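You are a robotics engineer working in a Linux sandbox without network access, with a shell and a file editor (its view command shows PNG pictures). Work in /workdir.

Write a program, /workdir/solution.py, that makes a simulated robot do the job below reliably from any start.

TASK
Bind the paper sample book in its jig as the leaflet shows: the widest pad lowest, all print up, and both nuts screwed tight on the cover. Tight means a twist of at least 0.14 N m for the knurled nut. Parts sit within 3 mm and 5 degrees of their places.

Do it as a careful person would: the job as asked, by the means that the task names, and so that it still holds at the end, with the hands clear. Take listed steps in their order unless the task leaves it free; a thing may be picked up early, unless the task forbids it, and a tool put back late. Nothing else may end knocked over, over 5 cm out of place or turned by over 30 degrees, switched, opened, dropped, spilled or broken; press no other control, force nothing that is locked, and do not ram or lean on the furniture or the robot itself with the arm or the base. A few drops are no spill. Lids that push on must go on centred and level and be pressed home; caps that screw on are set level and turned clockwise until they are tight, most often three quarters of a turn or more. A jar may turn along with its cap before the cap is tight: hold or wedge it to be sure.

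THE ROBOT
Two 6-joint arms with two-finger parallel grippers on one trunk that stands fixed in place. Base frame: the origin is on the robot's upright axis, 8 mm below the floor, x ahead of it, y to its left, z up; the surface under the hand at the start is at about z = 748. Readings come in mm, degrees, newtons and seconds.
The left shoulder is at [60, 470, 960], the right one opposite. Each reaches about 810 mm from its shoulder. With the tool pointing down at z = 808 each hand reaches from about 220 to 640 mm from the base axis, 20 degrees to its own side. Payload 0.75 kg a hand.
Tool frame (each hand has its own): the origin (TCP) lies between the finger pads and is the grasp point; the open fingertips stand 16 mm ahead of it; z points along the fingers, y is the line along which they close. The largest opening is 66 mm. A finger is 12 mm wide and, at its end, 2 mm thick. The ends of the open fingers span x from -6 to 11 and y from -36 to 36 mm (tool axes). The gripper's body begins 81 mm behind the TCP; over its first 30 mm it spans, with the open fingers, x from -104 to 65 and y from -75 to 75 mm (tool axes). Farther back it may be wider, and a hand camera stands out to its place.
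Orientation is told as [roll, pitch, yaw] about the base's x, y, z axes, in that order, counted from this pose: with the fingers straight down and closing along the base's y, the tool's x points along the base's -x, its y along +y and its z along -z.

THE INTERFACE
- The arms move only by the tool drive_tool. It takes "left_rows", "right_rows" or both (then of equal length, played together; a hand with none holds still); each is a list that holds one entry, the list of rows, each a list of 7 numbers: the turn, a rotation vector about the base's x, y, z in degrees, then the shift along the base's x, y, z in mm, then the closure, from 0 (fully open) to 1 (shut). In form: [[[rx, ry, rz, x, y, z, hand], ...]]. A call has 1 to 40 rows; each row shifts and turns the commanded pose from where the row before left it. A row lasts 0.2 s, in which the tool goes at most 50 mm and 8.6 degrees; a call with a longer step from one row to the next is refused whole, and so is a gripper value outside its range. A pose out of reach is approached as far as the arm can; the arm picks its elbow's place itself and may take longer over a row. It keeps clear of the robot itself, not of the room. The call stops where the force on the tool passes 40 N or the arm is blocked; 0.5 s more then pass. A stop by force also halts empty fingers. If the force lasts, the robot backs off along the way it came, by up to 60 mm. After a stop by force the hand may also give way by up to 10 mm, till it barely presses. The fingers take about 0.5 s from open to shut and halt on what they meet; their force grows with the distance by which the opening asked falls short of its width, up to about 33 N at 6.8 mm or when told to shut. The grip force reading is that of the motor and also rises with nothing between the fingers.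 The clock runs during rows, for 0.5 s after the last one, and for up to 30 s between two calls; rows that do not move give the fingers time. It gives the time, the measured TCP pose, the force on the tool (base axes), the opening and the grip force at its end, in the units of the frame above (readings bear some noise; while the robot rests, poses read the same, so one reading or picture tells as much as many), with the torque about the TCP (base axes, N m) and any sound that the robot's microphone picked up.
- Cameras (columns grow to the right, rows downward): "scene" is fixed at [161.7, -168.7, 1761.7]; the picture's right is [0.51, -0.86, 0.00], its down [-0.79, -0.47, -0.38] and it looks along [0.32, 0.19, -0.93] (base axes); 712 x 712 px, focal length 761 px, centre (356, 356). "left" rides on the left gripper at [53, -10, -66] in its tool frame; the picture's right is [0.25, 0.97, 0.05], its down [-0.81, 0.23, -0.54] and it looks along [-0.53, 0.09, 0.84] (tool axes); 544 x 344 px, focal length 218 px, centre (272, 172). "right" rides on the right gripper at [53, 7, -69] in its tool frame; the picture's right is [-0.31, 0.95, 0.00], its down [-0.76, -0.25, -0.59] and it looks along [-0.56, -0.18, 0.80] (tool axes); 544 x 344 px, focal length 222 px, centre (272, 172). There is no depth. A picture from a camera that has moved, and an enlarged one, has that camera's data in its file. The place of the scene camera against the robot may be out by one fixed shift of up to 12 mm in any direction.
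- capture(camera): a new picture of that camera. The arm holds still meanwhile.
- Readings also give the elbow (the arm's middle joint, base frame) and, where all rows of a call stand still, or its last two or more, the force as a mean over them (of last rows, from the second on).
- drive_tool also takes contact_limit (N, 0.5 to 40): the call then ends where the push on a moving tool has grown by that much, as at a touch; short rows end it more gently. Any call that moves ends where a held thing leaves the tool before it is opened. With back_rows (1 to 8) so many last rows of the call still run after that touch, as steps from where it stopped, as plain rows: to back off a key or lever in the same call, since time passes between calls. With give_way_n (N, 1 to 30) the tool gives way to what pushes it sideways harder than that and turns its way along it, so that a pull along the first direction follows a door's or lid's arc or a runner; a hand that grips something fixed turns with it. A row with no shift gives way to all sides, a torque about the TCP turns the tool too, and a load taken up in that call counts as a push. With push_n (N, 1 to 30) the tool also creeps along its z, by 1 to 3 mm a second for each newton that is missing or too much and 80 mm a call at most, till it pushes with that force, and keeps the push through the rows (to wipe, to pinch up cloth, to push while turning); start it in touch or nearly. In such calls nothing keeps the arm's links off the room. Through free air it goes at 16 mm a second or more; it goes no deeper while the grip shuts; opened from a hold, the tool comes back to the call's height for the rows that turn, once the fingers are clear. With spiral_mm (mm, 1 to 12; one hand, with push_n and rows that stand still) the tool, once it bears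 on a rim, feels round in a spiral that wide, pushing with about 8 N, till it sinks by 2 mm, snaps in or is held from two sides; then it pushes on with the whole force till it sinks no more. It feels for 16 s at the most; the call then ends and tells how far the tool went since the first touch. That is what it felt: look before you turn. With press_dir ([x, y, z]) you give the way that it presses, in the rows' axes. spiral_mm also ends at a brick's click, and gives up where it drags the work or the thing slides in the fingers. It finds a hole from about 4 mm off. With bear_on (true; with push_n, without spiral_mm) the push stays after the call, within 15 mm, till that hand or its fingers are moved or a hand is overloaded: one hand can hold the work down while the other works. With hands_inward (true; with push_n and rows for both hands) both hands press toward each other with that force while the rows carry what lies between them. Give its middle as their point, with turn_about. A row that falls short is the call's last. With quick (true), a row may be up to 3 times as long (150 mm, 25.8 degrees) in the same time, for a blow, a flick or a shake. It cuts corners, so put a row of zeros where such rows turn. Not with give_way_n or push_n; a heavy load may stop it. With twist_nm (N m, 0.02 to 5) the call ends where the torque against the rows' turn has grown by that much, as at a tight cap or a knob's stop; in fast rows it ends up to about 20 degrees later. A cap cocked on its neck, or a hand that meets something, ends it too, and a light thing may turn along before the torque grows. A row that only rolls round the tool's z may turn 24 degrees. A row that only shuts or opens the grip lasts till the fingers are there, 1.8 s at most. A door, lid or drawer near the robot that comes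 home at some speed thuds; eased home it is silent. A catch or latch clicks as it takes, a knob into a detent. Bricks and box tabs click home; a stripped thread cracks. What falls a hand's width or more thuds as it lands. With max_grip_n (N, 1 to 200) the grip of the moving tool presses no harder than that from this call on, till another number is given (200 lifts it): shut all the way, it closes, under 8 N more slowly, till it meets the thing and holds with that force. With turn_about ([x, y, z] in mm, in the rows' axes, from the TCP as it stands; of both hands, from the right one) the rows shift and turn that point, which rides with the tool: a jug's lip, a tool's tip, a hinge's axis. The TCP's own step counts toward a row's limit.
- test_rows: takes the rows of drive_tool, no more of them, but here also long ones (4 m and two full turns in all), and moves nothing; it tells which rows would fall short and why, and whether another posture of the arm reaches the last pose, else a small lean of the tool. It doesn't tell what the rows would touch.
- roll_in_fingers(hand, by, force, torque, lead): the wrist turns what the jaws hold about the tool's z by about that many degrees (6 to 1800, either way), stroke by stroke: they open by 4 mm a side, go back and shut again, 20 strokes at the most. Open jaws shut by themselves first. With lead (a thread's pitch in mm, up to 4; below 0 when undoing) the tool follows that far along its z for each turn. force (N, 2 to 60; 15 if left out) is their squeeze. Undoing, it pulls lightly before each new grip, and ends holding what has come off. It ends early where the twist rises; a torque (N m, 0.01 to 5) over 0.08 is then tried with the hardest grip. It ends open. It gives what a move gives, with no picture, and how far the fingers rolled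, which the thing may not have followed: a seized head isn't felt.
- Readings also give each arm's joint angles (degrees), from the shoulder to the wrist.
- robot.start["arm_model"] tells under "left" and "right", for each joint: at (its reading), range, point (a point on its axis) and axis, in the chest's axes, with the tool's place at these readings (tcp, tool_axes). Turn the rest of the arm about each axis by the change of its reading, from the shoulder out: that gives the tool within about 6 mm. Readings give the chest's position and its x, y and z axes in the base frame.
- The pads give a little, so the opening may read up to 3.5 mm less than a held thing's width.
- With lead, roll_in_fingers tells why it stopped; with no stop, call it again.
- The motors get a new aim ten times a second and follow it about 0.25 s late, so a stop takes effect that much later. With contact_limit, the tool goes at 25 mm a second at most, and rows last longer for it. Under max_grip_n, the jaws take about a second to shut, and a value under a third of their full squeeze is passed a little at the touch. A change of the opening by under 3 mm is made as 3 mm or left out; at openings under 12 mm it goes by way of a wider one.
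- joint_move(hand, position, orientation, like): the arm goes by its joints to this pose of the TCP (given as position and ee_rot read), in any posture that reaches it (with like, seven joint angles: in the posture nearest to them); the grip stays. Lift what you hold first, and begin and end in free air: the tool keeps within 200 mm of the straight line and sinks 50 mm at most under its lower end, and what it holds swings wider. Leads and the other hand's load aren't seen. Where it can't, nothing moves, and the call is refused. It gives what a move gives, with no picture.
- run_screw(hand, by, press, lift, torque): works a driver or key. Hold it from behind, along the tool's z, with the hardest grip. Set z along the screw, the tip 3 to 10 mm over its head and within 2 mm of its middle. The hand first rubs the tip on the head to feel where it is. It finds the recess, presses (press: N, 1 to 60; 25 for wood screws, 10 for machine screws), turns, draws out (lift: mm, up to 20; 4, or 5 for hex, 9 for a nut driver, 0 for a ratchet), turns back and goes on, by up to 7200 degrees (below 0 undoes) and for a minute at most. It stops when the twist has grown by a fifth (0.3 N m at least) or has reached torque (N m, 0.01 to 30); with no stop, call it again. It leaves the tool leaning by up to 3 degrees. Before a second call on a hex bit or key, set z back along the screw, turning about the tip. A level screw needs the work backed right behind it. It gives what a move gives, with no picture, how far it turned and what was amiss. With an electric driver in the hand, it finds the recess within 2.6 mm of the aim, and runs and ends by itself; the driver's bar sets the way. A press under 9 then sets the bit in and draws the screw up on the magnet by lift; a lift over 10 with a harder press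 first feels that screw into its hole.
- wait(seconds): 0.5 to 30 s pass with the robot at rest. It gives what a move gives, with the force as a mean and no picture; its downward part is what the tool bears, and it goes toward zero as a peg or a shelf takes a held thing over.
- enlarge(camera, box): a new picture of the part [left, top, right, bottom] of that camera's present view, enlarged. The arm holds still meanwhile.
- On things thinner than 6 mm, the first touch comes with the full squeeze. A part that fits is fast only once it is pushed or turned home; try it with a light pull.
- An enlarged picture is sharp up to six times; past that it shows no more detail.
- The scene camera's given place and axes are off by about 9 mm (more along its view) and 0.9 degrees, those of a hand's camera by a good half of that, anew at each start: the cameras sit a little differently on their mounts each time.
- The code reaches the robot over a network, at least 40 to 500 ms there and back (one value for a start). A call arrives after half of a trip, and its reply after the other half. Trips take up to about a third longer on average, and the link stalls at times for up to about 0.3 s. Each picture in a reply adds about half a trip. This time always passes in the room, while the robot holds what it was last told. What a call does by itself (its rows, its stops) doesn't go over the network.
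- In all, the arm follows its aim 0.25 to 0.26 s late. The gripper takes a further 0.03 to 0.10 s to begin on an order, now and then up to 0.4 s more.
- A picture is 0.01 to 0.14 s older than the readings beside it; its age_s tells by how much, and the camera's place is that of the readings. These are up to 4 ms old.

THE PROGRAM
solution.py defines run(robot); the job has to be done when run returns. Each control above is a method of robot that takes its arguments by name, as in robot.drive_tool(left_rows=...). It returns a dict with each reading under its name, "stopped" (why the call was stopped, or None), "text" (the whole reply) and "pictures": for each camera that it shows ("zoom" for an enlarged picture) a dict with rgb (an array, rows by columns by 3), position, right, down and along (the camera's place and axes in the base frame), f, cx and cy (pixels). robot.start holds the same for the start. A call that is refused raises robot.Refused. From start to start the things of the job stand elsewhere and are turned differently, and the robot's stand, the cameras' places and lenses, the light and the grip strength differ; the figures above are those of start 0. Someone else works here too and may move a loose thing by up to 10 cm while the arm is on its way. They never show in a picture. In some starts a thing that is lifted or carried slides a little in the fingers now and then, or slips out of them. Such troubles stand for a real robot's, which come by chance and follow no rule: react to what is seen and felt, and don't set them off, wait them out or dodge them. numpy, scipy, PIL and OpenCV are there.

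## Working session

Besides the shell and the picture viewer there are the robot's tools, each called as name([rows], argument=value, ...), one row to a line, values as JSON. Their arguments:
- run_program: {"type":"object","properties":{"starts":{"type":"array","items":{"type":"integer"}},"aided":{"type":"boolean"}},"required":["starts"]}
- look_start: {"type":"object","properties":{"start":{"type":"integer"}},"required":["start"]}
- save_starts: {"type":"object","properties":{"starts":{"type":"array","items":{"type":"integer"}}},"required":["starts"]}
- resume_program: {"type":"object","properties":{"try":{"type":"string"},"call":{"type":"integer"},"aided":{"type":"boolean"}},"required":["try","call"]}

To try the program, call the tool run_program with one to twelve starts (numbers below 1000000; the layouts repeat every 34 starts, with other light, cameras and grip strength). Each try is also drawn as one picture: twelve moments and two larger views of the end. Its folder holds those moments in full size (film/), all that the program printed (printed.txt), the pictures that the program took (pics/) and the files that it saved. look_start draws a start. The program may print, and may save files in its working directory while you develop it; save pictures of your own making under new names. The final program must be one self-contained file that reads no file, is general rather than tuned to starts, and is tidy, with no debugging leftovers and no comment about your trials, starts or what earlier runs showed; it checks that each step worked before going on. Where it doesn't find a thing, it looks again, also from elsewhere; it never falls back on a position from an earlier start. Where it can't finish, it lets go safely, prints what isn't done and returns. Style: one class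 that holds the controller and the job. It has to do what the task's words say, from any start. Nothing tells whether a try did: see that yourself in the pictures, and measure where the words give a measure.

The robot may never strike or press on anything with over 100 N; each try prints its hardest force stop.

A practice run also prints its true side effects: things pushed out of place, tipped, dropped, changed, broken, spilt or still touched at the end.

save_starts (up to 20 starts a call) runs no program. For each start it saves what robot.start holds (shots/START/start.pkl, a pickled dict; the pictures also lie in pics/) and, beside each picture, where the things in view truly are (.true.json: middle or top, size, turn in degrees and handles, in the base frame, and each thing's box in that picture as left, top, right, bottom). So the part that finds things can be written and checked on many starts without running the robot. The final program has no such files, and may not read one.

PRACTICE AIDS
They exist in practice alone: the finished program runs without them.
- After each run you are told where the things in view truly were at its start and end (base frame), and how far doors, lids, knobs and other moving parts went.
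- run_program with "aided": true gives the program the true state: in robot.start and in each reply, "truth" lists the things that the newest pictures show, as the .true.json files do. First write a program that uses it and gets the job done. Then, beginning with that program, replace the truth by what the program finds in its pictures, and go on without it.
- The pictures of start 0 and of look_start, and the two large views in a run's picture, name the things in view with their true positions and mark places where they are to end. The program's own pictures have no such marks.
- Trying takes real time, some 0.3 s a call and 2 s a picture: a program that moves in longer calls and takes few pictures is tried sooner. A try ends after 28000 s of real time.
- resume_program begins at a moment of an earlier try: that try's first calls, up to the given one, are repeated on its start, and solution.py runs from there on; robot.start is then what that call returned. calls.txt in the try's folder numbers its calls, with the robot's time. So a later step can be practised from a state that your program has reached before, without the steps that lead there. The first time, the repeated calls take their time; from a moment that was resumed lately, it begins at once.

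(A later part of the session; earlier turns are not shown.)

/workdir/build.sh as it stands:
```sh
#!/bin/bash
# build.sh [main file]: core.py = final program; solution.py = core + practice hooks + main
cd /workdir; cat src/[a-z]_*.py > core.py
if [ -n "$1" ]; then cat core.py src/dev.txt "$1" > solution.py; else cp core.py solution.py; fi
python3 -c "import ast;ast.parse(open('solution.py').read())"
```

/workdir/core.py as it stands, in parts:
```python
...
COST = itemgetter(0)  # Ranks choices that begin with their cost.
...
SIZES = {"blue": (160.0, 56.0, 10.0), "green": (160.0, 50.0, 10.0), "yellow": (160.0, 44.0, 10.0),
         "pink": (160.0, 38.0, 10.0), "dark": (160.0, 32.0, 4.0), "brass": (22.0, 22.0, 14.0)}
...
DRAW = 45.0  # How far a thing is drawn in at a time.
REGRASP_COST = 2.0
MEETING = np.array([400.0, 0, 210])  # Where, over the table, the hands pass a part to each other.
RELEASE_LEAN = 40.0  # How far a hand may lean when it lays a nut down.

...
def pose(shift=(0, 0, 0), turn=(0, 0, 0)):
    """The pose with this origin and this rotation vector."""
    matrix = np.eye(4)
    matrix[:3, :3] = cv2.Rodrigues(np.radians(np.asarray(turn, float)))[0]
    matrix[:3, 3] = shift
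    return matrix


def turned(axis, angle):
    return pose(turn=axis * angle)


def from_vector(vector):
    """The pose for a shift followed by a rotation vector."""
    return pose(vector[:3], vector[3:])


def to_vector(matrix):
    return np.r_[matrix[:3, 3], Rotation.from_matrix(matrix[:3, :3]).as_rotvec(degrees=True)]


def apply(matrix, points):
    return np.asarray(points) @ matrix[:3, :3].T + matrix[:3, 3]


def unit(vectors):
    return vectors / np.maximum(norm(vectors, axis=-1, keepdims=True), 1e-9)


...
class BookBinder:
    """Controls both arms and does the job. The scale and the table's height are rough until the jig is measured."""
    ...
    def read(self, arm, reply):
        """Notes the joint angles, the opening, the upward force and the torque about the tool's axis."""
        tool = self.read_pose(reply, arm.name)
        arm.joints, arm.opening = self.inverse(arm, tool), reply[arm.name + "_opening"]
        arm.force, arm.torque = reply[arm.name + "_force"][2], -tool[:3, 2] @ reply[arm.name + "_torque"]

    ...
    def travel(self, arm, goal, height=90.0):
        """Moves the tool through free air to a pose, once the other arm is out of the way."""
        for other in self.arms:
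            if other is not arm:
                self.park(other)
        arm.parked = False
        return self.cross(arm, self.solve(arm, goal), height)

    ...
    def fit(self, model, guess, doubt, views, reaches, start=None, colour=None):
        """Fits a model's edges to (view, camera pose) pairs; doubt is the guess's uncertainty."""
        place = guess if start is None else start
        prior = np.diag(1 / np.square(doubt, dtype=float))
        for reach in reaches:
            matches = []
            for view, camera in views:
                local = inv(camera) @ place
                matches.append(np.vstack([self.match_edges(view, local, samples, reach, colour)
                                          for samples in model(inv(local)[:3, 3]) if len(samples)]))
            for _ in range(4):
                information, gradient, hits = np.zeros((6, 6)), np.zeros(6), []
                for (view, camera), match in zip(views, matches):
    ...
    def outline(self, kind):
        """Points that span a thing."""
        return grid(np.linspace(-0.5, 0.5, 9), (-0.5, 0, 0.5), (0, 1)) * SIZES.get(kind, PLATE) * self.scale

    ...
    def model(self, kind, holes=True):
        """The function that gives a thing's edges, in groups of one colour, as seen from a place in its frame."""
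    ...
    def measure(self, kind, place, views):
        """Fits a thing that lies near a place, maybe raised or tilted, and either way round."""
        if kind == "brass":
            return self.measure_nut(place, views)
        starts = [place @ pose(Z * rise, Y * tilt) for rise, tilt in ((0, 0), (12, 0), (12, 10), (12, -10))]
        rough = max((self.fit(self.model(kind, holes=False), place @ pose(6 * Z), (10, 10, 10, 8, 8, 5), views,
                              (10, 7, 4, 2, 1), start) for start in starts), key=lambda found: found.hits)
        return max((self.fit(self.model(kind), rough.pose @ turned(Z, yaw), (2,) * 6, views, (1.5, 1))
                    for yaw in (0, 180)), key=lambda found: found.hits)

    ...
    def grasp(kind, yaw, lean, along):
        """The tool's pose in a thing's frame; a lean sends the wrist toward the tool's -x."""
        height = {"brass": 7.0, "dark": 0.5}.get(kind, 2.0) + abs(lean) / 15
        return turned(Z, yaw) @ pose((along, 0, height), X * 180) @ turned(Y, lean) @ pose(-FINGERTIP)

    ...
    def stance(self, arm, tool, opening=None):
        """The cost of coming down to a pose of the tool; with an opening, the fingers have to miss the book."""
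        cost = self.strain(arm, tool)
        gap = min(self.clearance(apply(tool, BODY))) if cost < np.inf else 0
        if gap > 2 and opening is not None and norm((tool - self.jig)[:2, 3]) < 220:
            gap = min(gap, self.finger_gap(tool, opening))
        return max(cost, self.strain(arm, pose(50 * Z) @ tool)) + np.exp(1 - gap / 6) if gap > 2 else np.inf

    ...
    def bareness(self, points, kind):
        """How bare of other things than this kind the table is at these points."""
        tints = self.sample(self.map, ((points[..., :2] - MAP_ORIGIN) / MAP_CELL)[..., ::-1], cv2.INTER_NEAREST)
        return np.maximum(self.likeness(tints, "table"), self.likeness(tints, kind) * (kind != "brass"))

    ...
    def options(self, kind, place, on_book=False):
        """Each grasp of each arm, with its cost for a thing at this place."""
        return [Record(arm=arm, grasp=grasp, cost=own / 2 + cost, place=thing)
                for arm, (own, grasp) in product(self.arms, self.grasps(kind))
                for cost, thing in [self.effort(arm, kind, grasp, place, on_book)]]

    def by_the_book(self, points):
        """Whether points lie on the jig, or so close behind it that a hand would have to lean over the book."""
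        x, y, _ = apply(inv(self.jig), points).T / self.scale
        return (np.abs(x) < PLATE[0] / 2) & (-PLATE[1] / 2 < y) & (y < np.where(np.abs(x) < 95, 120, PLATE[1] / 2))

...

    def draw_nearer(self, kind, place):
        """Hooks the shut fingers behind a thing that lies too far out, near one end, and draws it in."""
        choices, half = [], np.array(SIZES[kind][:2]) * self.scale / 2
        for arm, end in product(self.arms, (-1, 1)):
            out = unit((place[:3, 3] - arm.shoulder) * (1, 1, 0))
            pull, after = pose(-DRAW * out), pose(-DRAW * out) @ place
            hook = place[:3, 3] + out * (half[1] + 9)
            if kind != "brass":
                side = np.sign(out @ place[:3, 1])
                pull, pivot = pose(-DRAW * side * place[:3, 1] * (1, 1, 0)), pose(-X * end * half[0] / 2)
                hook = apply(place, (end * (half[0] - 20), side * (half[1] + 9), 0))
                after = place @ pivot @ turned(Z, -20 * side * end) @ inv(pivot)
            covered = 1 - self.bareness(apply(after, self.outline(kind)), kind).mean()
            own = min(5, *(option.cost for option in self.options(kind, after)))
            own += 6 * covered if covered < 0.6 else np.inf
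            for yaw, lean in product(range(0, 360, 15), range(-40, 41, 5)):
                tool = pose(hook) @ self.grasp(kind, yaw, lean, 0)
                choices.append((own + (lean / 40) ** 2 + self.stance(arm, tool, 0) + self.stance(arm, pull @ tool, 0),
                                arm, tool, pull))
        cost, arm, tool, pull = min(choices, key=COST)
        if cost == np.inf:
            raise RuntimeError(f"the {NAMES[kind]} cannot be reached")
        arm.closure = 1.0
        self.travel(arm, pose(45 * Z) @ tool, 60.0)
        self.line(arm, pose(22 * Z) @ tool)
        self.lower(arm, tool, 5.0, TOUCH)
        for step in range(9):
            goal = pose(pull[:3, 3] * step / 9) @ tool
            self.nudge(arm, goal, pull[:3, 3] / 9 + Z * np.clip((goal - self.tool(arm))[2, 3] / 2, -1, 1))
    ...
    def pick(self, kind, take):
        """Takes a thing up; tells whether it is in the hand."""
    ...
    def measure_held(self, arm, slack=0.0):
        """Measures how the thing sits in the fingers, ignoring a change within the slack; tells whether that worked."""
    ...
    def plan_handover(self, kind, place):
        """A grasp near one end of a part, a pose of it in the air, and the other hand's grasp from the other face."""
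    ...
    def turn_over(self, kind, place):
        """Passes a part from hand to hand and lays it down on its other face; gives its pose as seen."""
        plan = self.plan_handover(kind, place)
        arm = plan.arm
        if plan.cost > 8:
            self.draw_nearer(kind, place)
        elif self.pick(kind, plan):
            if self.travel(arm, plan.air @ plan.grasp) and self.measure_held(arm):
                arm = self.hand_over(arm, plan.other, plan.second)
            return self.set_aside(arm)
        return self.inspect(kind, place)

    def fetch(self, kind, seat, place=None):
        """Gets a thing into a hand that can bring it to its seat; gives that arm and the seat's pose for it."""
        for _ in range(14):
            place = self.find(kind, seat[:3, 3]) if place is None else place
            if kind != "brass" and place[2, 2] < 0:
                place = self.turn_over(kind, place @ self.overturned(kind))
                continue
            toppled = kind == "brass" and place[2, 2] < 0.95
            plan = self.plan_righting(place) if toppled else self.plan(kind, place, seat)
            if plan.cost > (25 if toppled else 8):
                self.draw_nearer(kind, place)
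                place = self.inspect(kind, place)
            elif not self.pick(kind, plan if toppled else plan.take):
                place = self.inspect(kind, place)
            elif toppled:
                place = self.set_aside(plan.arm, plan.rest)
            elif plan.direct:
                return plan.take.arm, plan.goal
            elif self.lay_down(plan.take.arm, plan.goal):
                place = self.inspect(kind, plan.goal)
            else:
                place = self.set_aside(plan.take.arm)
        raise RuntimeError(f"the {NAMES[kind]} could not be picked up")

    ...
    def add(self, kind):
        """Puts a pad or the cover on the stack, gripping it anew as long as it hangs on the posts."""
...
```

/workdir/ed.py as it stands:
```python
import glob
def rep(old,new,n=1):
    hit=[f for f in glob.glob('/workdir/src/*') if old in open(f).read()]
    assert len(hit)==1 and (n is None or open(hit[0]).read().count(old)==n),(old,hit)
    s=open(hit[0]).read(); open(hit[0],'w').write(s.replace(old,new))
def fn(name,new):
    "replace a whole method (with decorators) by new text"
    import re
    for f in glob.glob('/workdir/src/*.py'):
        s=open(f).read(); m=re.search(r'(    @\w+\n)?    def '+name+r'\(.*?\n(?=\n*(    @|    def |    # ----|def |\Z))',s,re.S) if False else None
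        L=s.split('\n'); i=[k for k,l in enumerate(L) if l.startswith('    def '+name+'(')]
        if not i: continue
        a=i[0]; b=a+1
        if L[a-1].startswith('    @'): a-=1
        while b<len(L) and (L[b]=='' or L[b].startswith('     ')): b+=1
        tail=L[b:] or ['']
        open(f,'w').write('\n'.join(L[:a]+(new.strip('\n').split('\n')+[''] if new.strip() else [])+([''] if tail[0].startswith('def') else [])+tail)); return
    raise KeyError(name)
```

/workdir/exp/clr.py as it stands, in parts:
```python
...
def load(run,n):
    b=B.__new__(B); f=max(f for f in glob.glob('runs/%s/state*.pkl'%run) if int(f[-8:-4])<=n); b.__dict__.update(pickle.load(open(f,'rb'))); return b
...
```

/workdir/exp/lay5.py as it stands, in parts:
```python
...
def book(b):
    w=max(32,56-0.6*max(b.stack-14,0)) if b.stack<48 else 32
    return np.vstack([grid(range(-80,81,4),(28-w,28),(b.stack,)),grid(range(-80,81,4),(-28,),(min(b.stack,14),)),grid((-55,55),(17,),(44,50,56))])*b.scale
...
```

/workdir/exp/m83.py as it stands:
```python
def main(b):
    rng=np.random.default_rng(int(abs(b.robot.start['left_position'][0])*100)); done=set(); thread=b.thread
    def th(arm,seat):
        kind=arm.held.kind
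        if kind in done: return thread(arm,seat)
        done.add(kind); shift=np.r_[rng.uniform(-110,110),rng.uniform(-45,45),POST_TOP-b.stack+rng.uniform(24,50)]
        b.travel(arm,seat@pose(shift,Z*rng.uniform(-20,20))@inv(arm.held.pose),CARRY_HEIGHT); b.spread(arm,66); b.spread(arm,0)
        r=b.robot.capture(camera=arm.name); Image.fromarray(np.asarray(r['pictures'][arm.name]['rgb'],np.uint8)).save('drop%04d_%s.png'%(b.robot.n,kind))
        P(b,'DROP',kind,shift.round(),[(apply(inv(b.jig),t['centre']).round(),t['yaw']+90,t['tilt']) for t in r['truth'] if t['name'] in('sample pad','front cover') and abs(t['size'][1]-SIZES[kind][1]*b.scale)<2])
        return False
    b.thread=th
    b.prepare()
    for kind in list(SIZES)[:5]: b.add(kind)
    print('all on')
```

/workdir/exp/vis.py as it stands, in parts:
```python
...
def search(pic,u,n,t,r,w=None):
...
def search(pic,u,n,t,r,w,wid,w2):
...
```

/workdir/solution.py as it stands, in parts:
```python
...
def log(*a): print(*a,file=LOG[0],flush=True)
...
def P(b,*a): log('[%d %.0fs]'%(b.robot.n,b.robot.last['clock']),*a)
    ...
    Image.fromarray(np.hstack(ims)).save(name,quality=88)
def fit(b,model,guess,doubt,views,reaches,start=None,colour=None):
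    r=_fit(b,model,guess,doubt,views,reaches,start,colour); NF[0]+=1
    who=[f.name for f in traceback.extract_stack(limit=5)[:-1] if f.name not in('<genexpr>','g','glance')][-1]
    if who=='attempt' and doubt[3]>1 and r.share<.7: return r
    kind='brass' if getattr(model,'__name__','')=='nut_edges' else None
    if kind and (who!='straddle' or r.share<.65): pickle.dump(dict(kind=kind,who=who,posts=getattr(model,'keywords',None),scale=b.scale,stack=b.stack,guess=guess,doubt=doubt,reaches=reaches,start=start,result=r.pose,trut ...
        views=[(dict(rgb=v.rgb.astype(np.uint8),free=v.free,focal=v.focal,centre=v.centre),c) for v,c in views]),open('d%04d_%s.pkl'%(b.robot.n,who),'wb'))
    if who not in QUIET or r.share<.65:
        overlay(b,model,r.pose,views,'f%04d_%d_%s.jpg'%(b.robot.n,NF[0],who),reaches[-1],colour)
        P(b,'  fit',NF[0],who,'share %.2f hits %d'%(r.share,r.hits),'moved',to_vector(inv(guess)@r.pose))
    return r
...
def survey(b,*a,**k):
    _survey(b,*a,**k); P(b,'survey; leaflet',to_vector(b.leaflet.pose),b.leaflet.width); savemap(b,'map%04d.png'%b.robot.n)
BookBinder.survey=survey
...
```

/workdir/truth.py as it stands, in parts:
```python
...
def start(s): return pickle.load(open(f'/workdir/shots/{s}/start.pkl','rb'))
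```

```bash
cd /workdir; cat > exp/ms3.py <<'E'
import sys,os,pickle,glob,time
sys.path[:0]=['/workdir']
from core import *
np.set_printoptions(precision=0,suppress=True)
def measure(self,kind,place,views):
    lies=[(0,0,0),(12,0,0),(12,0,10),(12,0,-10)]
    if self.by_the_book(apply(place,self.outline(kind))).any(): lies+=product((18,30,42),(-20,0,20),range(-30,31,15))
    guesses=[place@pose(Z*rise,(roll,pitch,0)) for rise,roll,pitch in lies]
    rough = max((self.fit(self.model(kind, holes=False), g, (10, 10, 10, 8, 8, 5), views,(10, 7, 4, 2, 1)) for g in guesses), key=lambda found: found.hits)
    return max((self.fit(self.model(kind), rough.pose @ turned(Z, yaw), (2,) * 6, views, (1.5, 1)) for yaw in (0, 180)), key=lambda found: found.hits)
fals=[];n=0
for f in sorted(glob.glob('/tmp/ms/*.pkl')):
    for d in pickle.load(open(f,'rb')):
        b=BookBinder.__new__(BookBinder); b.__dict__.update({k:d[k] for k in('jig','scale','table','stack','cast')})
        views=[(Record(**{**v,'rgb':v['rgb'].astype('float32')}),c) for v,c in d['views']]
        t0=time.time(); r=measure(b,d['kind'],d['place'],views); t0=time.time()-t0
        t=d['truth'][-1]; c=np.array(t['centre']); mid=Z*SIZES[d['kind']][2]/2
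        err=norm(apply(r.pose,mid)-c); n+=1
        if err>12 and r.share<.9: fals.append(round(r.share,2))
        if (r.share>.6)!=(d['share']>.6) or r.share>.6 and norm(to_vector(inv(r.pose)@d['result']))>1: print(f[12:-4],d['n'],d['kind'],'tilt',t['tilt'],'share %.2f -> %.2f err %.0f tilt %.0f t %.1f'%(d['share'],r.share,err,np.degrees(np.arccos(r.pose[2,2])),t0))
print(n,sorted(fals)[-8:])
E
timeout 570 python3 exp/ms3.py
```

```text
start5 767 dark tilt 30 share 0.28 -> 0.91 err 4 tilt 30 t 1.1
start5 777 dark tilt 30 share 0.34 -> 0.98 err 4 tilt 30 t 1.0
start5 784 dark tilt 30 share 0.45 -> 0.90 err 4 tilt 30 t 0.9
start5 789 dark tilt 30 share 0.33 -> 0.95 err 4 tilt 30 t 1.0
start5 843 dark tilt 30 share 0.38 -> 0.98 err 5 tilt 30 t 1.0
start5 848 dark tilt 30 share 0.34 -> 0.96 err 4 tilt 30 t 0.9
start5 853 dark tilt 30 share 0.35 -> 0.95 err 4 tilt 30 t 1.0
start5 877 dark tilt 30 share 0.34 -> 0.96 err 4 tilt 30 t 1.0
start5 890 dark tilt 30 share 0.30 -> 0.87 err 4 tilt 29 t 1.1
start5 895 dark tilt 30 share 0.25 -> 0.85 err 4 tilt 30 t 1.1
184 [np.float64(0.4), np.float64(0.42), np.float64(0.42), np.float64(0.49), np.float64(0.49), np.float64(0.51), np.float64(0.55), np.float64(0.55)]
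```

```bash
cd /workdir && grep -a -B1 "DRAWN" runs/0[34]*/log.txt | grep -a -E "PLAN|FLIP" | cut -c1-150 | tail -12; grep -n -A8 "def outline" src/*.py; python3 - <<'E'
from ed import *
rep('''        starts = [place @ pose(Z * rise, Y * tilt) for rise, tilt in ((0, 0), (12, 0), (12, 10), (12, -10))]
        rough = max((self.fit(self.model(kind, holes=False), place @ pose(6 * Z), (10, 10, 10, 8, 8, 5), views,
                              (10, 7, 4, 2, 1), start) for start in starts), key=lambda found: found.hits)
''','''        lies = [(0, 0, 0), (12, 0, 0), (12, 0, 10), (12, 0, -10)]
        if self.by_the_book(apply(place, self.outline(kind))).any():
            lies += product((18, 30, 42), (-20, 0, 20), range(-30, 31, 15))
        guesses = [place @ pose(Z * rise, (roll, pitch, 0)) for rise, roll, pitch in lies]
        rough = max((self.fit(self.model(kind, holes=False), guess, (10, 10, 10, 8, 8, 5), views, (10, 7, 4, 2, 1))
                     for guess in guesses), key=lambda found: found.hits)
''')
rep('''    def draw_nearer(self, kind, place):
        """Hooks the shut fingers behind a thing that lies too far out, near one end, and draws it in."""
        choices, half = [], np.array(SIZES[kind][:2]) * self.scale / 2
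        for arm, end in product(self.arms, (-1, 1)):
            out = unit((place[:3, 3] - arm.shoulder) * (1, 1, 0))
            pull, after = pose(-DRAW * out), pose(-DRAW * out) @ place
            hook = place[:3, 3] + out * (half[1] + 9)
            if kind != "brass":
                side = np.sign(out @ place[:3, 1])
                pull, pivot = pose(-DRAW * side * place[:3, 1] * (1, 1, 0)), pose(-X * end * half[0] / 2)
                hook = apply(place, (end * (half[0] - 20), side * (half[1] + 9), 0))
                after = place @ pivot @ turned(Z, -20 * side * end) @ inv(pivot)
            covered = 1 - self.bareness(apply(after, self.outline(kind)), kind).mean()
            own = min(5, *(option.cost for option in self.options(kind, after)))
            own += 6 * covered if covered < 0.6 else np.inf
            for yaw, lean in product(range(0, 360, 15), range(-40, 41, 5)):
                tool = pose(hook) @ self.grasp(kind, yaw, lean, 0)
                choices.append((own + (lean / 40) ** 2 + self.stance(arm, tool, 0) + self.stance(arm, pull @ tool, 0),
                                arm, tool, pull))
        cost, arm, tool, pull = min(choices, key=COST)
''','''    def draws(self, arm, kind, place):
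        """Where shut fingers can hook a thing, their shift, and where that leaves it.

        A part is swung in by one end, unless the book is in the way: then it goes along the book.
        """
        middle, half = place[:3, 3], np.array(SIZES[kind][:2]) * self.scale / 2
        inward = unit((arm.shoulder - middle) * (1, 1, 0))
        ways = [inward] if kind == "brass" else []
        if self.by_the_book(middle):
            along = unit((self.jig if kind == "brass" else place)[:3, 0] * (1, 1, 0))
            ways.append(along * np.sign(along @ (middle - self.jig[:3, 3])))
        if ways:
            return [(middle - way * (half[0] + 9), pose(DRAW * way), pose(DRAW * way) @ place) for way in ways]
        side = np.sign(inward @ place[:3, 1])
        pull = pose(DRAW * side * place[:3, 1] * (1, 1, 0))
        return [(apply(place, (end * (half[0] - 20), -side * (half[1] + 9), 0)), pull,
                 place @ pose(-X * end * half[0] / 2, Z * 20 * side * end) @ pose(X * end * half[0] / 2))
                for end in (-1, 1)]

    def draw_nearer(self, kind, place):
        """Hooks the shut fingers behind a thing that no hand can take, and draws it toward where one can."""
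        choices = []
        for arm in self.arms:
            for hook, pull, after in self.draws(arm, kind, place):
                covered = 1 - self.bareness(apply(after, self.outline(kind)), kind).mean()
                own = min(5, *(option.cost for option in self.options(kind, after)))
                own += 6 * covered if covered < 0.6 else np.inf
                for yaw, lean in product(range(0, 360, 15), range(-40, 41, 5)):
                    tool = pose(hook) @ self.grasp(kind, yaw, lean, 0)
                    cost = self.stance(arm, tool, 0) + self.stance(arm, pull @ tool, 0)
                    choices.append((own + cost + (lean / 40) ** 2, arm, tool, pull))
        cost, arm, tool, pull = min(choices, key=COST)
''')
rep('''        """Passes a part from hand to hand and lays it down on its other face; gives its pose as seen."""
        plan = self.plan_handover(kind, place)
        arm = plan.arm
        if plan.cost > 8:
            self.draw_nearer(kind, place)
        elif self.pick(kind, plan):
            if self.travel(arm, plan.air @ plan.grasp) and self.measure_held(arm):
''','''        """Passes a part from hand to hand and lays it down on its other face; gives its pose as seen.

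        A part that lies too awkwardly for that is only moved.
        """
        plan = self.plan_handover(kind, place)
        take = plan if plan.cost < HARDEST else min(self.options(kind, place), key=lambda option: option.cost)
        arm = take.arm
        if take.cost > HARDEST:
            self.draw_nearer(kind, place)
        elif self.pick(kind, take):
            if take is plan and self.travel(arm, plan.air @ plan.grasp) and self.measure_held(arm):
''')
rep("if plan.cost > (25 if toppled else 8):","if plan.cost > (HARDEST_RIGHTING if toppled else HARDEST):")
rep("REGRASP_COST = 2.0\n","REGRASP_COST = 2.0\nHARDEST, HARDEST_RIGHTING = 8.0, 25.0  # A plan that costs more is not tried.\n")
E
grep -n "start)" src/*.py | head; grep -n "start=" src/*.py; ./build.sh exp/m83.py; awk 'length>120' core.py
```

```text
runs/037_start9/log.txt-[173 361s] PLAN green [ 543.25  185.76  743.96  -14.65   21.62 -110.24] left lean -35 e -63 flip 0 cost inf direct
runs/040_start15/log.txt-[323 494s] PLAN pink [583.04 -28.75 743.84  -0.2    0.21  92.97] left lean -35 e -63 flip 0 cost inf direct
runs/041_start20/log.txt-[470 776s] PLAN dark [ 528.5     9.46  744.63   -0.1     0.52 -104.33] left lean -35 e -63 flip 0 cost inf direct
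runs/041_start27/log.txt-[190 383s] PLAN green [ 625.21  196.53  731.37   -0.49    0.03 -110.18] left lean -35 e -63 flip 0 cost inf direct
runs/041_start29/log.txt-[206 329s] PLAN yellow [ 584.57  156.85  759.27   -0.33    0.04 -112.5 ] left lean -35 e -63 flip 0 cost inf direct
runs/041_start9/log.txt-[87 212s] PLAN blue [ 669.77 -310.46  735.39    0.49   -0.52  125.37] left lean -35 e -63 flip 0 cost inf direct
runs/041_start9/log.txt-[176 362s] PLAN green [ 543.72  185.63  744.39  -14.9    21.54 -110.33] left lean -35 e -63 flip 0 cost inf direct
runs/044_start117/log.txt-[293 470s] PLAN pink [582.94 -29.82 745.63  -0.21  -0.49  92.92] left lean -35 e -63 flip 0 cost inf direct
runs/044_start131/log.txt-[254 446s] PLAN yellow [ 584.18  157.13  759.15   -0.43    0.81 -112.6 ] left lean -35 e -63 flip 0 cost inf direct
runs/044_start9/log.txt-[87 212s] PLAN blue [ 670.49 -309.98  734.81   -0.22   -1.03  125.56] left lean -35 e -63 flip 0 cost inf direct
runs/044_start9/log.txt-[178 366s] PLAN green [ 543.67  185.59  743.87  -14.53   21.74 -110.13] left lean -35 e -63 flip 0 cost inf direct
runs/049_start219/log.txt-[341 494s] PLAN pink [581.47 -29.67 745.45  -0.45  -0.34  92.91] left lean -35 e -63 flip 0 cost inf direct
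src/e_cal.py:46:    def outline(self, kind):
src/e_cal.py-47-        """Points that span a thing."""
src/e_cal.py-48-        return grid(np.linspace(-0.5, 0.5, 9), (-0.5, 0, 0.5), (0, 1)) * SIZES.get(kind, PLATE) * self.scale
src/e_cal.py-49-
src/e_cal.py-50-    def nut_edges(self, eye):
src/e_cal.py-51-        """A nut is a knurled head on a hub; it shows its top, its flank or its underside."""
src/e_cal.py-52-        radius, hub, bore, top, head = self.scale * np.array([SIZES["brass"][0] / 2 - 0.15, NUT_HUB, NUT_BORE,
src/e_cal.py-53-                                                              SIZES["brass"][2], NUT_HEAD])
src/e_cal.py-54-        sight = unit(eye - Z * (top - head / 2))
src/b_arm.py:21:        self.read(arm, start)
src/b_arm.py:127:        count = int(np.abs((goal - start) / [4, 4, 5, 6, 6, 7]).max()) + 3
src/b_arm.py:149:            turn, shift = to_vector(end @ inv(start))[3:], end[:3, 3] - start[:3, 3]
src/b_arm.py:191:            return self.inverse(arm, pose(error[:3]) @ start @ pose(turn=error[3:])) - self.inverse(arm, start)
src/b_arm.py:201:        change = to_vector(inv(start) @ goal)
src/d_fit.py:31:        def profile(start):
src/f_pick.py:292:        self.line(arm, pose(40 * Z) @ start)
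src/f_pick.py:297:            self.missed.append(start)
src/f_pick.py:298:            self.line(arm, pose(3 * Z) @ start)
src/g_bind.py:16:            return norm(tool - start) / 100 + self.strain(arm, tool) / 2 - 2 * np.mean(seen ** 2) + 9 * cramped
src/d_fit.py:57:    def fit(self, model, guess, doubt, views, reaches, start=None, colour=None):
```

```bash
cd /workdir && grep -n -A2 "self.fit(" src/e_cal.py | head -30; python3 - <<'E'
import re,glob,numpy as np,sys
sys.path.insert(0,'.')
from core import *
seen={}
for f in sorted(glob.glob('runs/04[0-9]*/log.txt')):
    s=int(re.search(r'start(\d+)',f).group(1))%34
    L=open(f,errors='ignore').read().split('\n'); jig=None; first=set()
    for i,l in enumerate(L):
        m=re.search(r'\] jig \[(.*?)\]',l)
        if m: jig=from_vector(np.array(m.group(1).split(),float))
        m=re.search(r'PLAN (\w+) \[(.*?)\].*cost (\S+)',l)
        if m and jig is not None and m.group(1) not in first and m.group(1)!='brass':
            first.add(m.group(1))
            p=to_vector(inv(jig)@from_vector(np.array(m.group(2).split(),float))); p[:3]/=.96
            if float(m.group(3))>5 or (abs(p[0])<110 and -50<p[1]<130): seen[s,m.group(1)]=(p[[0,1,5]].round().tolist(),m.group(3))
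for k in sorted(seen): print(k,*seen[k])
E
```

```text
91:        found = self.fit(lambda eye: [edges], np.eye(4), (4, 4, 7, 0.2, 0.2, 0.2), views,
92-                         (12, 8, 4, 3, 2, 1, 0.6), colour=np.percentile(arm.wide.rgb, 12, (0, 1)))
93-        if found.share < 0.5:
--
101:        found = self.fit(self.model("wood"), guess, doubt, [(view, camera)], reaches)
102-        if found.share < share or found.hits < 85:
103-            return False
(2, 'blue') [21.0, 106.0, -174.0] 3.37
(5, 'dark') [-68.0, 71.0, -175.0] 3.51
(9, 'blue') [360.0, 211.0, -147.0] inf
(9, 'green') [-161.0, 99.0, -24.0] inf
(13, 'yellow') [-350.0, 184.0, -64.0] 5.12
(14, 'dark') [85.0, 83.0, 163.0] 3.68
(15, 'pink') [108.0, 98.0, -177.0] inf
(27, 'green') [-300.0, 185.0, -16.0] inf
(29, 'yellow') [-177.0, 82.0, -20.0] inf
(31, 'yellow') [-216.0, 111.0, -164.0] 6.93
(33, 'dark') [-59.0, 99.0, 3.0] 1.31
```

```bash
cd /workdir && python3 - <<'E'
from ed import *
rep("def fit(self, model, guess, doubt, views, reaches, start=None, colour=None):","def fit(self, model, guess, doubt, views, reaches, colour=None):")
rep('''        place = guess if start is None else start
        prior = np.diag(1 / np.square(doubt, dtype=float))
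''','''        place, prior = guess, np.diag(1 / np.square(doubt, dtype=float))
''')
s=open('src/dev.txt').read()
s=s.replace("reaches,start=None,colour=None","reaches,colour=None").replace("reaches,start,colour)","reaches,colour)").replace("start=start,","")
s=s.replace("P(b,'survey; leaflet',to_vector(b.leaflet.pose),b.leaflet.width)","P(b,'survey; leaflet',b.leaflet and (to_vector(b.leaflet.pose),b.leaflet.width))")
open('src/dev.txt','w').write(s)
E
./build.sh exp/m83.py
```

```text
(no output)
```

run_program(starts=[5,12,19,23,15,29], aided=true)

```text
start 5: the program ran to its end; ended at 1386 s after 822 calls; force stops 0; side effects: none; picture: runs/054_start5/film.png
truly, at the start (base frame, mm): sample pad middle [485.0, -271.0, 761.0], turned -140.0 degrees; sample pad middle [392.0, 320.0, 761.0], turned 86.0 degrees; sample pad middle [522.0, 293.0, 758.0], turned -159.0 degrees; sample pad middle [370.0, 100.0, 749.0], turned 79.0 degrees; front cover middle [552.0, 157.0, 750.0], turned 92.0 degrees; knurled nut middle [292.0, -151.0, 751.0], turned 17.0 degrees; knurled nut middle [491.0, -81.0, 751.0], turned -35.0 degrees; back board middle [482.0, 94.0, 780.0], turned -92.0 degrees; paper rest middle [488.0, -209.0, 750.0], turned -116.0 degrees; paper rest middle [475.0, 376.0, 750.0], turned -94.0 degrees
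truly, at the end (base frame, mm): sample pad middle [483.0, 93.0, 761.0], turned -92.0 degrees; sample pad middle [486.0, 92.0, 771.0], turned -92.0 degrees; sample pad middle [488.0, 93.0, 780.0], turned -92.0 degrees; sample pad middle [492.0, 92.0, 790.0], turned -92.0 degrees; front cover middle [495.0, 92.0, 797.0], turned -92.0 degrees; knurled nut middle [292.0, -151.0, 751.0], turned 17.0 degrees; back board middle [483.0, 93.0, 779.0], turned -92.0 degrees; leaflet middle [738.0, 67.0, 878.0], turned -91.0 degrees; paper rest middle [488.0, -209.0, 750.0], turned -116.0 degrees; small leg frame middle [461.0, -597.0, 805.0], turned -66.0 degrees; paper rest middle [475.0, 376.0, 750.0], turned -94.0 degrees; dinosaur skull middle [337.0, -612.0, 774.0], turned -66.0 degrees; neck frill middle [407.0, -622.0, 790.0], turned -66.0 degrees; large leg frame middle [516.0, -573.0, 810.0], turned -66.0 degrees; horn piece middle [377.0, -703.0, 779.0], turned -66.0 degrees; leg holder middle [434.0, -610.0, 752.0], turned -66.0 degrees
all on

start 12: the program ran to its end; ended at 2221 s after 1446 calls; force stops 0; side effects: sb back was pushed out of place; picture: runs/054_start12/film.png
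truly, at the start (base frame, mm): sample pad middle [417.0, -226.0, 761.0], turned -143.0 degrees; sample pad middle [405.0, 231.0, 762.0], turned -50.0 degrees; sample pad middle [597.0, 209.0, 763.0], turned 94.0 degrees; sample pad middle [592.0, -164.0, 751.0], turned 82.0 degrees; front cover middle [368.0, 53.0, 748.0], turned 98.0 degrees; knurled nut middle [422.0, -106.0, 753.0], turned 133.0 degrees; knurled nut middle [422.0, 27.0, 753.0], turned 79.0 degrees; back board middle [510.0, 10.0, 782.0], turned -92.0 degrees; paper rest middle [503.0, 282.0, 752.0], turned -100.0 degrees; paper rest middle [455.0, -290.0, 752.0], turned -117.0 degrees
truly, at the end (base frame, mm): sample pad middle [598.0, 10.0, 763.0], turned -155.0 degrees; sample pad middle [600.0, 7.0, 773.0], turned -156.0 degrees; sample pad middle [438.0, 250.0, 753.0], turned 57.0 degrees; sample pad middle [592.0, -164.0, 751.0], turned 82.0 degrees; front cover middle [368.0, 53.0, 748.0], turned 98.0 degrees; knurled nut middle [422.0, -106.0, 753.0], turned 133.0 degrees; knurled nut middle [422.0, 27.0, 753.0], turned 79.0 degrees; paper rest middle [473.0, 323.0, 752.0], turned -35.0 degrees; back board middle [598.0, 10.0, 782.0], turned -156.0 degrees; dinosaur skull middle [405.0, -554.0, 777.0], turned -107.0 degrees; neck frill middle [453.0, -610.0, 794.0], turned -107.0 degrees; horn piece middle [374.0, -653.0, 782.0], turned -107.0 degrees; small leg frame middle [512.0, -629.0, 809.0], turned -107.0 degrees; leaflet middle [771.0, -1.0, 872.0], turned -92.0 degrees; leg holder middle [482.0, -619.0, 755.0], turned -107.0 degrees; large leg frame middle [572.0, -647.0, 815.0], turned -107.0 degrees
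EXC RuntimeError('the yellow pad does not go onto the posts')

start 19: the program ran to its end; ended at 1254 s after 776 calls; force stops 0; side effects: none; picture: runs/054_start19/film.png
truly, at the start (base frame, mm): sample pad middle [443.0, -136.0, 760.0], turned 2.0 degrees; sample pad middle [343.0, 328.0, 752.0], turned -59.0 degrees; sample pad middle [508.0, 294.0, 762.0], turned -156.0 degrees; sample pad middle [482.0, -320.0, 760.0], turned -75.0 degrees; front cover middle [360.0, 51.0, 749.0], turned 104.0 degrees; knurled nut middle [558.0, -262.0, 754.0], turned -126.0 degrees; knurled nut middle [584.0, -129.0, 754.0], turned 171.0 degrees; paper rest middle [439.0, -215.0, 753.0], turned -88.0 degrees; back board middle [494.0, 32.0, 783.0], turned -88.0 degrees; paper rest middle [478.0, 266.0, 753.0], turned -103.0 degrees; dinosaur skull middle [399.0, -579.0, 775.0], turned -92.0 degrees
truly, at the end (base frame, mm): sample pad middle [495.0, 32.0, 764.0], turned -88.0 degrees; sample pad middle [498.0, 32.0, 774.0], turned -88.0 degrees; sample pad middle [501.0, 32.0, 784.0], turned -88.0 degrees; sample pad middle [504.0, 32.0, 793.0], turned -88.0 degrees; front cover middle [507.0, 33.0, 800.0], turned -88.0 degrees; knurled nut middle [558.0, -262.0, 754.0], turned -126.0 degrees; knurled nut middle [584.0, -129.0, 754.0], turned 171.0 degrees; back board middle [495.0, 32.0, 783.0], turned -88.0 degrees; paper rest middle [478.0, 266.0, 753.0], turned -103.0 degrees; leaflet middle [738.0, 78.0, 881.0], turned -89.0 degrees; paper rest middle [439.0, -215.0, 753.0], turned -88.0 degrees; dinosaur skull middle [399.0, -579.0, 775.0], turned -92.0 degrees; neck frill middle [456.0, -618.0, 791.0], turned -92.0 degrees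; horn piece middle [396.0, -676.0, 780.0], turned -92.0 degrees; small leg frame middle [514.0, -619.0, 805.0], turned -92.0 degrees; large leg frame middle [572.0, -621.0, 811.0], turned -92.0 degrees
all on

start 23: the program ran to its end; ended at 1407 s after 759 calls; force stops 0; side effects: none; picture: runs/054_start23/film.png
truly, at the start (base frame, mm): sample pad middle [371.0, -169.0, 752.0], turned 3.0 degrees; sample pad middle [332.0, 324.0, 760.0], turned 126.0 degrees; sample pad middle [353.0, 51.0, 749.0], turned -51.0 degrees; sample pad middle [556.0, -152.0, 749.0], turned -109.0 degrees; front cover middle [412.0, 392.0, 757.0], turned 129.0 degrees; knurled nut middle [319.0, -18.0, 751.0], turned -114.0 degrees; knurled nut middle [585.0, 135.0, 751.0], turned -121.0 degrees; paper rest middle [422.0, 334.0, 750.0], turned -71.0 degrees; back board middle [468.0, 37.0, 778.0], turned -87.0 degrees; paper rest middle [412.0, -195.0, 750.0], turned -91.0 degrees
truly, at the end (base frame, mm): sample pad middle [468.0, 37.0, 760.0], turned -87.0 degrees; sample pad middle [470.0, 38.0, 770.0], turned -87.0 degrees; sample pad middle [473.0, 38.0, 779.0], turned -86.0 degrees; sample pad middle [476.0, 38.0, 788.0], turned -87.0 degrees; front cover middle [479.0, 37.0, 795.0], turned -87.0 degrees; knurled nut middle [319.0, -18.0, 751.0], turned -114.0 degrees; knurled nut middle [585.0, 135.0, 751.0], turned -121.0 degrees; back board middle [468.0, 37.0, 778.0], turned -87.0 degrees; paper rest middle [412.0, -195.0, 750.0], turned -91.0 degrees; leaflet middle [721.0, 51.0, 887.0], turned -87.0 degrees; paper rest middle [422.0, 334.0, 750.0], turned -71.0 degrees; dinosaur skull middle [426.0, -658.0, 776.0], turned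 -47.0 degrees; small leg frame middle [548.0, -599.0, 809.0], turned -47.0 degrees; neck frill middle [501.0, -643.0, 794.0], turned -47.0 degrees; large leg frame middle [595.0, -554.0, 815.0], turned -47.0 degrees; leg holder middle [525.0, -621.0, 753.0], turned -47.0 degrees
A move of the left arm fell short: stopped in row 7 (left hand): the held thing left the tool; the commanded pose is now the measured one.
all on

start 15: the program ran to its end; ended at 1767 s after 1064 calls; force stops 0; side effects: none; picture: runs/054_start15/film.png
truly, at the start (base frame, mm): sample pad middle [378.0, 60.0, 752.0], turned -79.0 degrees; sample pad middle [418.0, 396.0, 764.0], turned 49.0 degrees; sample pad middle [376.0, 227.0, 759.0], turned -10.0 degrees; sample pad middle [585.0, -26.0, 752.0], turned 93.0 degrees; front cover middle [563.0, 320.0, 758.0], turned 121.0 degrees; knurled nut middle [612.0, -200.0, 754.0], turned 48.0 degrees; knurled nut middle [580.0, -263.0, 754.0], turned 3.0 degrees; paper rest middle [440.0, -220.0, 754.0], turned -138.0 degrees; back board middle [489.0, 77.0, 783.0], turned -89.0 degrees; paper rest middle [440.0, 337.0, 753.0], turned -80.0 degrees
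truly, at the end (base frame, mm): sample pad middle [489.0, 77.0, 764.0], turned -89.0 degrees; sample pad middle [492.0, 77.0, 774.0], turned -89.0 degrees; sample pad middle [495.0, 77.0, 784.0], turned -89.0 degrees; sample pad middle [499.0, 77.0, 794.0], turned -89.0 degrees; front cover middle [501.0, 78.0, 801.0], turned -89.0 degrees; knurled nut middle [612.0, -200.0, 754.0], turned 48.0 degrees; knurled nut middle [580.0, -263.0, 754.0], turned 3.0 degrees; back board middle [489.0, 77.0, 783.0], turned -89.0 degrees; leaflet middle [743.0, 80.0, 890.0], turned -89.0 degrees; paper rest middle [440.0, 337.0, 753.0], turned -80.0 degrees; horn piece middle [415.0, -588.0, 782.0], turned -108.0 degrees; dinosaur skull middle [446.0, -493.0, 777.0], turned -108.0 degrees; neck frill middle [491.0, -548.0, 793.0], turned -108.0 degrees; paper rest middle [440.0, -220.0, 754.0], turned -138.0 degrees; small leg frame middle [548.0, -567.0, 808.0], turned -108.0 degrees; leg holder middle [520.0, -557.0, 755.0], turned -108.0 degrees
A move of the right arm fell short: stopped in row 6 (right hand): the held thing left the tool; the commanded pose is now the measured one.
all on

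start 29: the program ran to its end; ended at 1279 s after 793 calls; force stops 0; side effects: none; picture: runs/054_start29/film.png
truly, at the start (base frame, mm): sample pad middle [478.0, -275.0, 764.0], turned -66.0 degrees; sample pad middle [377.0, 312.0, 764.0], turned -103.0 degrees; sample pad middle [578.0, 159.0, 765.0], turned -112.0 degrees; sample pad middle [341.0, -63.0, 752.0], turned -12.0 degrees; front cover middle [482.0, 224.0, 762.0], turned -89.0 degrees; knurled nut middle [581.0, -171.0, 754.0], turned 19.0 degrees; knurled nut middle [525.0, -157.0, 754.0], turned 58.0 degrees; paper rest middle [417.0, -245.0, 753.0], turned -98.0 degrees; back board middle [492.0, -7.0, 783.0], turned -93.0 degrees; paper rest middle [473.0, 246.0, 754.0], turned -100.0 degrees
truly, at the end (base frame, mm): sample pad middle [492.0, -7.0, 764.0], turned -93.0 degrees; sample pad middle [495.0, -8.0, 774.0], turned -93.0 degrees; sample pad middle [498.0, -7.0, 784.0], turned -93.0 degrees; sample pad middle [500.0, -7.0, 794.0], turned -93.0 degrees; front cover middle [504.0, -7.0, 801.0], turned -93.0 degrees; knurled nut middle [581.0, -171.0, 754.0], turned 19.0 degrees; knurled nut middle [522.0, -159.0, 754.0], turned 59.0 degrees; back board middle [492.0, -7.0, 783.0], turned -93.0 degrees; paper rest middle [473.0, 246.0, 754.0], turned -100.0 degrees; leaflet middle [729.0, 3.0, 874.0], turned -94.0 degrees; paper rest middle [418.0, -245.0, 753.0], turned -98.0 degrees
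all on
```

```bash
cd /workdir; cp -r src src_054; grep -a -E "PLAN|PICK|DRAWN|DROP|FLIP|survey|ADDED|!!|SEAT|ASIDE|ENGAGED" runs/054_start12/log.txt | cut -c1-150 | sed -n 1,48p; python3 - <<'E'
import pickle,numpy as np
R=pickle.load(open('runs/054_start12/rec.pkl','rb')); last=None
for i,(n,k,r) in enumerate(R):
    for t in r.get('truth') or []:
        if t['name']=='back board':
            c=np.r_[t['centre'],t['yaw'],t.get('tilt',0)]
            if last is None or np.abs(c-last).max()>1.5: print(i,c); last=c
E
```

```text
[82 180s] survey; leaflet (array([670.23, -13.  , 742.82,  -0.  ,  -0.  , -92.85]), 395)
[88 197s] PLAN blue [ 416.27 -225.62  754.7     6.61    6.24 -143.23] right lean 5 e 18 flip 0 cost 3.15 [ 600.   -375.    742.82    0.      0.    147
[102 217s] PICK blue True 54.6 [ 0.56  0.59  1.24  0.19 -0.01  0.2 ]
[120 246s] PLAN blue [ 599.96 -374.52  743.56   -0.08    0.5   147.18] right lean 25 e 36 flip 1 cost 1.24 direct
[133 265s] PICK blue True 54.6 [-1.34 -0.83  0.84 -0.16  0.37  0.51]
[138 278s] DROP blue [-44. -19.  92.] [(array([-44., -21.,  13.]), -20.0, 1)]
[147 290s] SEAT blue None
[168 337s] survey; leaflet (array([670.23, -13.  , 742.82,  -0.  ,  -0.  , -92.85]), 395)
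[173 349s] PLAN blue [ 491.8    53.65  756.58   -0.18    0.54 -109.81] right lean 25 e 63 flip 1 cost 5.12 direct
[187 377s] PICK blue True 54.6 [-2.35 -0.43  0.61 -0.41 -0.22 -0.18]
[222 414s] ENGAGED True
[231 425s] SEAT blue [ 1.21 -0.77  1.37 -0.05 -0.61 -0.3 ]
[231 425s] ADDED blue
[237 442s] PLAN green [406.86 230.55 755.46   8.44   2.93 -51.  ] left lean 20 e -36 flip 0 cost 2.53 direct
[251 466s] PICK green True 48.7 [-0.95  0.16  0.06  0.72  0.54 -0.72]
[255 473s] DROP green [-88. -10.  73.] [(array([-93.,  -9.,  19.]), -11.0, 13)]
[264 485s] SEAT green None
[285 532s] survey; leaflet (array([670.23, -13.  , 742.82,  -0.  ,  -0.  , -92.85]), 395)
[291 550s] PLAN green [ 507.01  101.19  762.58  -10.31  -10.43 -100.73] left lean 20 e -45 flip 0 cost 1.57 direct
[305 570s] PICK green True 48.9 [ 1.32  1.06  0.74 -0.48  0.83  0.67]
[346 614s] ENGAGED True
[355 627s] SEAT green [ 0.63  0.71  0.7  -0.1  -0.06  0.08]
[355 627s] ADDED green
[360 636s] PLAN yellow [598.96 206.78 755.86  -0.66   0.04  93.36] left lean 10 e 36 flip 1 cost 3.99 [460.   175.   743.17   0.     0.    -2.7 ]
[374 656s] PICK yellow True 42.7 [-0.82  0.05  0.01 -0.15  0.07 -0.83]
[391 682s] PLAN yellow [461.42 175.04 743.87   1.64  -0.07  -2.69] left lean 25 e -18 flip 0 cost 0.91 direct
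[405 705s] PICK yellow True 42.7 [ 1.23  0.31  1.2   0.32 -0.17 -0.62]
[410 720s] DROP yellow [-64.  -2.  72.] [(array([-69.,  -7.,  32.]), -19.0, 0)]
[419 733s] SEAT yellow None
[440 778s] survey; leaflet (array([670.23, -13.  , 742.82,  -0.  ,  -0.  , -92.85]), 395)
[446 796s] PLAN yellow [ 508.75   76.84  775.23   -0.78    1.07 -109.4 ] left lean 20 e -54 flip 0 cost 2.34 direct
[464 822s] PICK yellow True 43.1 [ 0.78  0.76  1.26  1.04 -0.92  0.19]
[511 875s] ENGAGED True
[520 889s] SEAT yellow None
[541 935s] survey; leaflet (array([670.23, -13.  , 742.82,  -0.  ,  -0.  , -92.85]), 395)
[546 946s] PLAN yellow [ 528.92   11.69  779.15   -1.13    4.98 -102.72] right lean 40 e 9 flip 1 cost 5.45 direct
[561 970s] PICK yellow True 42.7 [-0.79 -0.83  0.45 -0.54 -0.12  0.6 ]
[891 1372s] ENGAGED True
[900 1384s] SEAT yellow [ 0.41 -2.83  5.44  0.17  0.    0.05]
[1003 1519s] SEAT yellow [-0.2   1.37  2.32  1.73  2.12  0.27]
[1024 1550s] SEAT yellow None
[1045 1596s] survey; leaflet (array([670.23, -13.  , 742.82,  -0.  ,  -0.  , -92.85]), 395)
[1050 1608s] PLAN yellow [517.91  13.79 777.7    3.06   0.36 -91.58] left lean 30 e -9 flip 0 cost 5.56 direct
[1064 1637s] PICK yellow True 42.6 [0.98 0.44 1.06 0.26 0.13 0.13]
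[1099 1680s] ENGAGED False
[1099 1680s] ASIDE yellow
[1111 1701s] PLAN yellow [539.06 395.5  756.15   0.88  -0.04 -32.46] left lean -25 e -27 flip 1 cost 2.44 direct
[1125 1725s] PICK yellow True 42.7 [ 0.64  0.06  0.73 -0.16  0.01  0.81]
0 [510.  10. 782. -92.   0.]
328 [512.  10. 783. -92.   1.]
330 [510.   9. 782. -93.   0.]
496 [509.  11. 782. -92.   0.]
500 [511.  10. 782. -93.   0.]
508 [509.  11. 782. -92.   0.]
515 [ 547.  -54.  842. -105.   75.]
518 [ 522.   14.  787. -102.    6.]
577 [ 521.   12.  787. -103.    6.]
603 [ 520.   12.  787. -103.    4.]
605 [ 519.   12.  787. -103.    2.]
607 [ 519.   13.  787. -102.    0.]
608 [ 517.   11.  787. -102.    0.]
610 [ 517.    9.  787. -102.    0.]
613 [ 524.   13.  787. -101.    0.]
614 [ 521.   11.  787. -102.    0.]
624 [ 519.   11.  787. -102.    0.]
632 [ 520.   13.  787. -101.    0.]
638 [ 518.   12.  787. -101.    0.]
642 [ 519.   12.  787. -101.    3.]
645 [ 519.   12.  787. -100.    1.]
647 [ 516.   11.  787. -100.    0.]
653 [ 517.   13.  787. -100.    0.]
660 [ 516.   11.  787. -100.    0.]
668 [518.  12. 787. -99.   0.]
683 [ 516.   12.  787. -100.    1.]
693 [ 518.   12.  787. -100.    0.]
719 [520.  12. 787. -99.   2.]
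721 [ 518.   12.  787. -100.    1.]
725 [ 518.   10.  787. -100.    0.]
729 [ 518.   12.  787. -100.    0.]
732 [ 519.   14.  787. -100.    1.]
736 [ 517.   13.  787. -100.    1.]
745 [ 515.   10.  787. -100.    0.]
748 [ 517.   11.  787. -100.    0.]
751 [ 519.   12.  787. -100.    1.]
757 [ 517.   12.  787. -101.    0.]
773 [519.  11. 787. -99.   0.]
775 [ 517.    8.  787. -100.    0.]
778 [ 519.   10.  787. -100.    0.]
781 [ 520.   12.  787. -100.    0.]
786 [518.  11. 787. -99.   1.]
790 [517.  11. 787. -99.   5.]
794 [517.  10. 787. -99.   3.]
798 [ 519.   10.  787. -100.    0.]
799 [ 519.   12.  787. -100.    0.]
802 [ 520.   14.  787. -100.    1.]
804 [ 518.   14.  787. -101.    0.]
811 [ 518.   12.  787. -102.    1.]
815 [ 519.   11.  787. -101.    4.]
818 [ 519.   12.  787. -101.    2.]
821 [ 518.   12.  787. -101.    0.]
824 [ 519.   14.  787. -100.    1.]
827 [ 518.   12.  787. -100.    0.]
838 [ 516.   11.  787. -100.    0.]
839 [ 515.    9.  787. -100.    0.]
844 [ 517.   11.  787. -100.    0.]
846 [ 520.   12.  787. -100.    0.]
848 [ 519.   10.  787. -100.    0.]
854 [ 519.   12.  787. -101.    0.]
864 [ 518.   12.  787. -102.    2.]
869 [ 517.   12.  787. -101.    0.]
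874 [ 519.   13.  787. -100.    2.]
875 [ 518.   13.  787. -100.    0.]
878 [ 518.   11.  787. -100.    0.]
884 [ 517.   13.  787. -100.    0.]
890 [ 515.   12.  787. -100.    0.]
912 [514.  11. 787. -98.   0.]
916 [516.  11. 787. -98.   0.]
919 [518.  11. 787. -98.   0.]
921 [517.  12. 787. -99.   3.]
923 [ 519.   12.  787. -100.    2.]
926 [518.  16. 785. -98.   2.]
927 [ 519.   13.  785. -100.    2.]
936 [517.  13. 786. -99.   3.]
938 [519.  12. 785. -99.   2.]
947 [518.  16. 785. -98.   2.]
952 [518.  14. 785. -99.   2.]
954 [518.  12. 785. -99.   2.]
958 [516.  13. 786. -99.   5.]
960 [ 518.   13.  786. -100.    4.]
962 [ 519.   13.  785. -100.    2.]
973 [517.  14. 786. -99.   4.]
975 [ 519.   13.  786. -100.    3.]
980 [517.  13. 785. -98.   2.]
991 [517.  17. 785. -98.   2.]
996 [519.  17. 785. -99.   2.]
1100 [ 594.    5.  780. -159.    4.]
1150 [ 593.    6.  781. -158.    1.]
1153 [ 594.    6.  780. -158.    4.]
1227 [ 593.    6.  782. -159.    0.]
1232 [ 594.    5.  780. -159.    4.]
1257 [ 596.    6.  780. -158.    4.]
1262 [ 597.    8.  780. -158.    4.]
1294 [ 595.    8.  782. -158.    0.]
1297 [ 599.   10.  782. -156.    0.]
```

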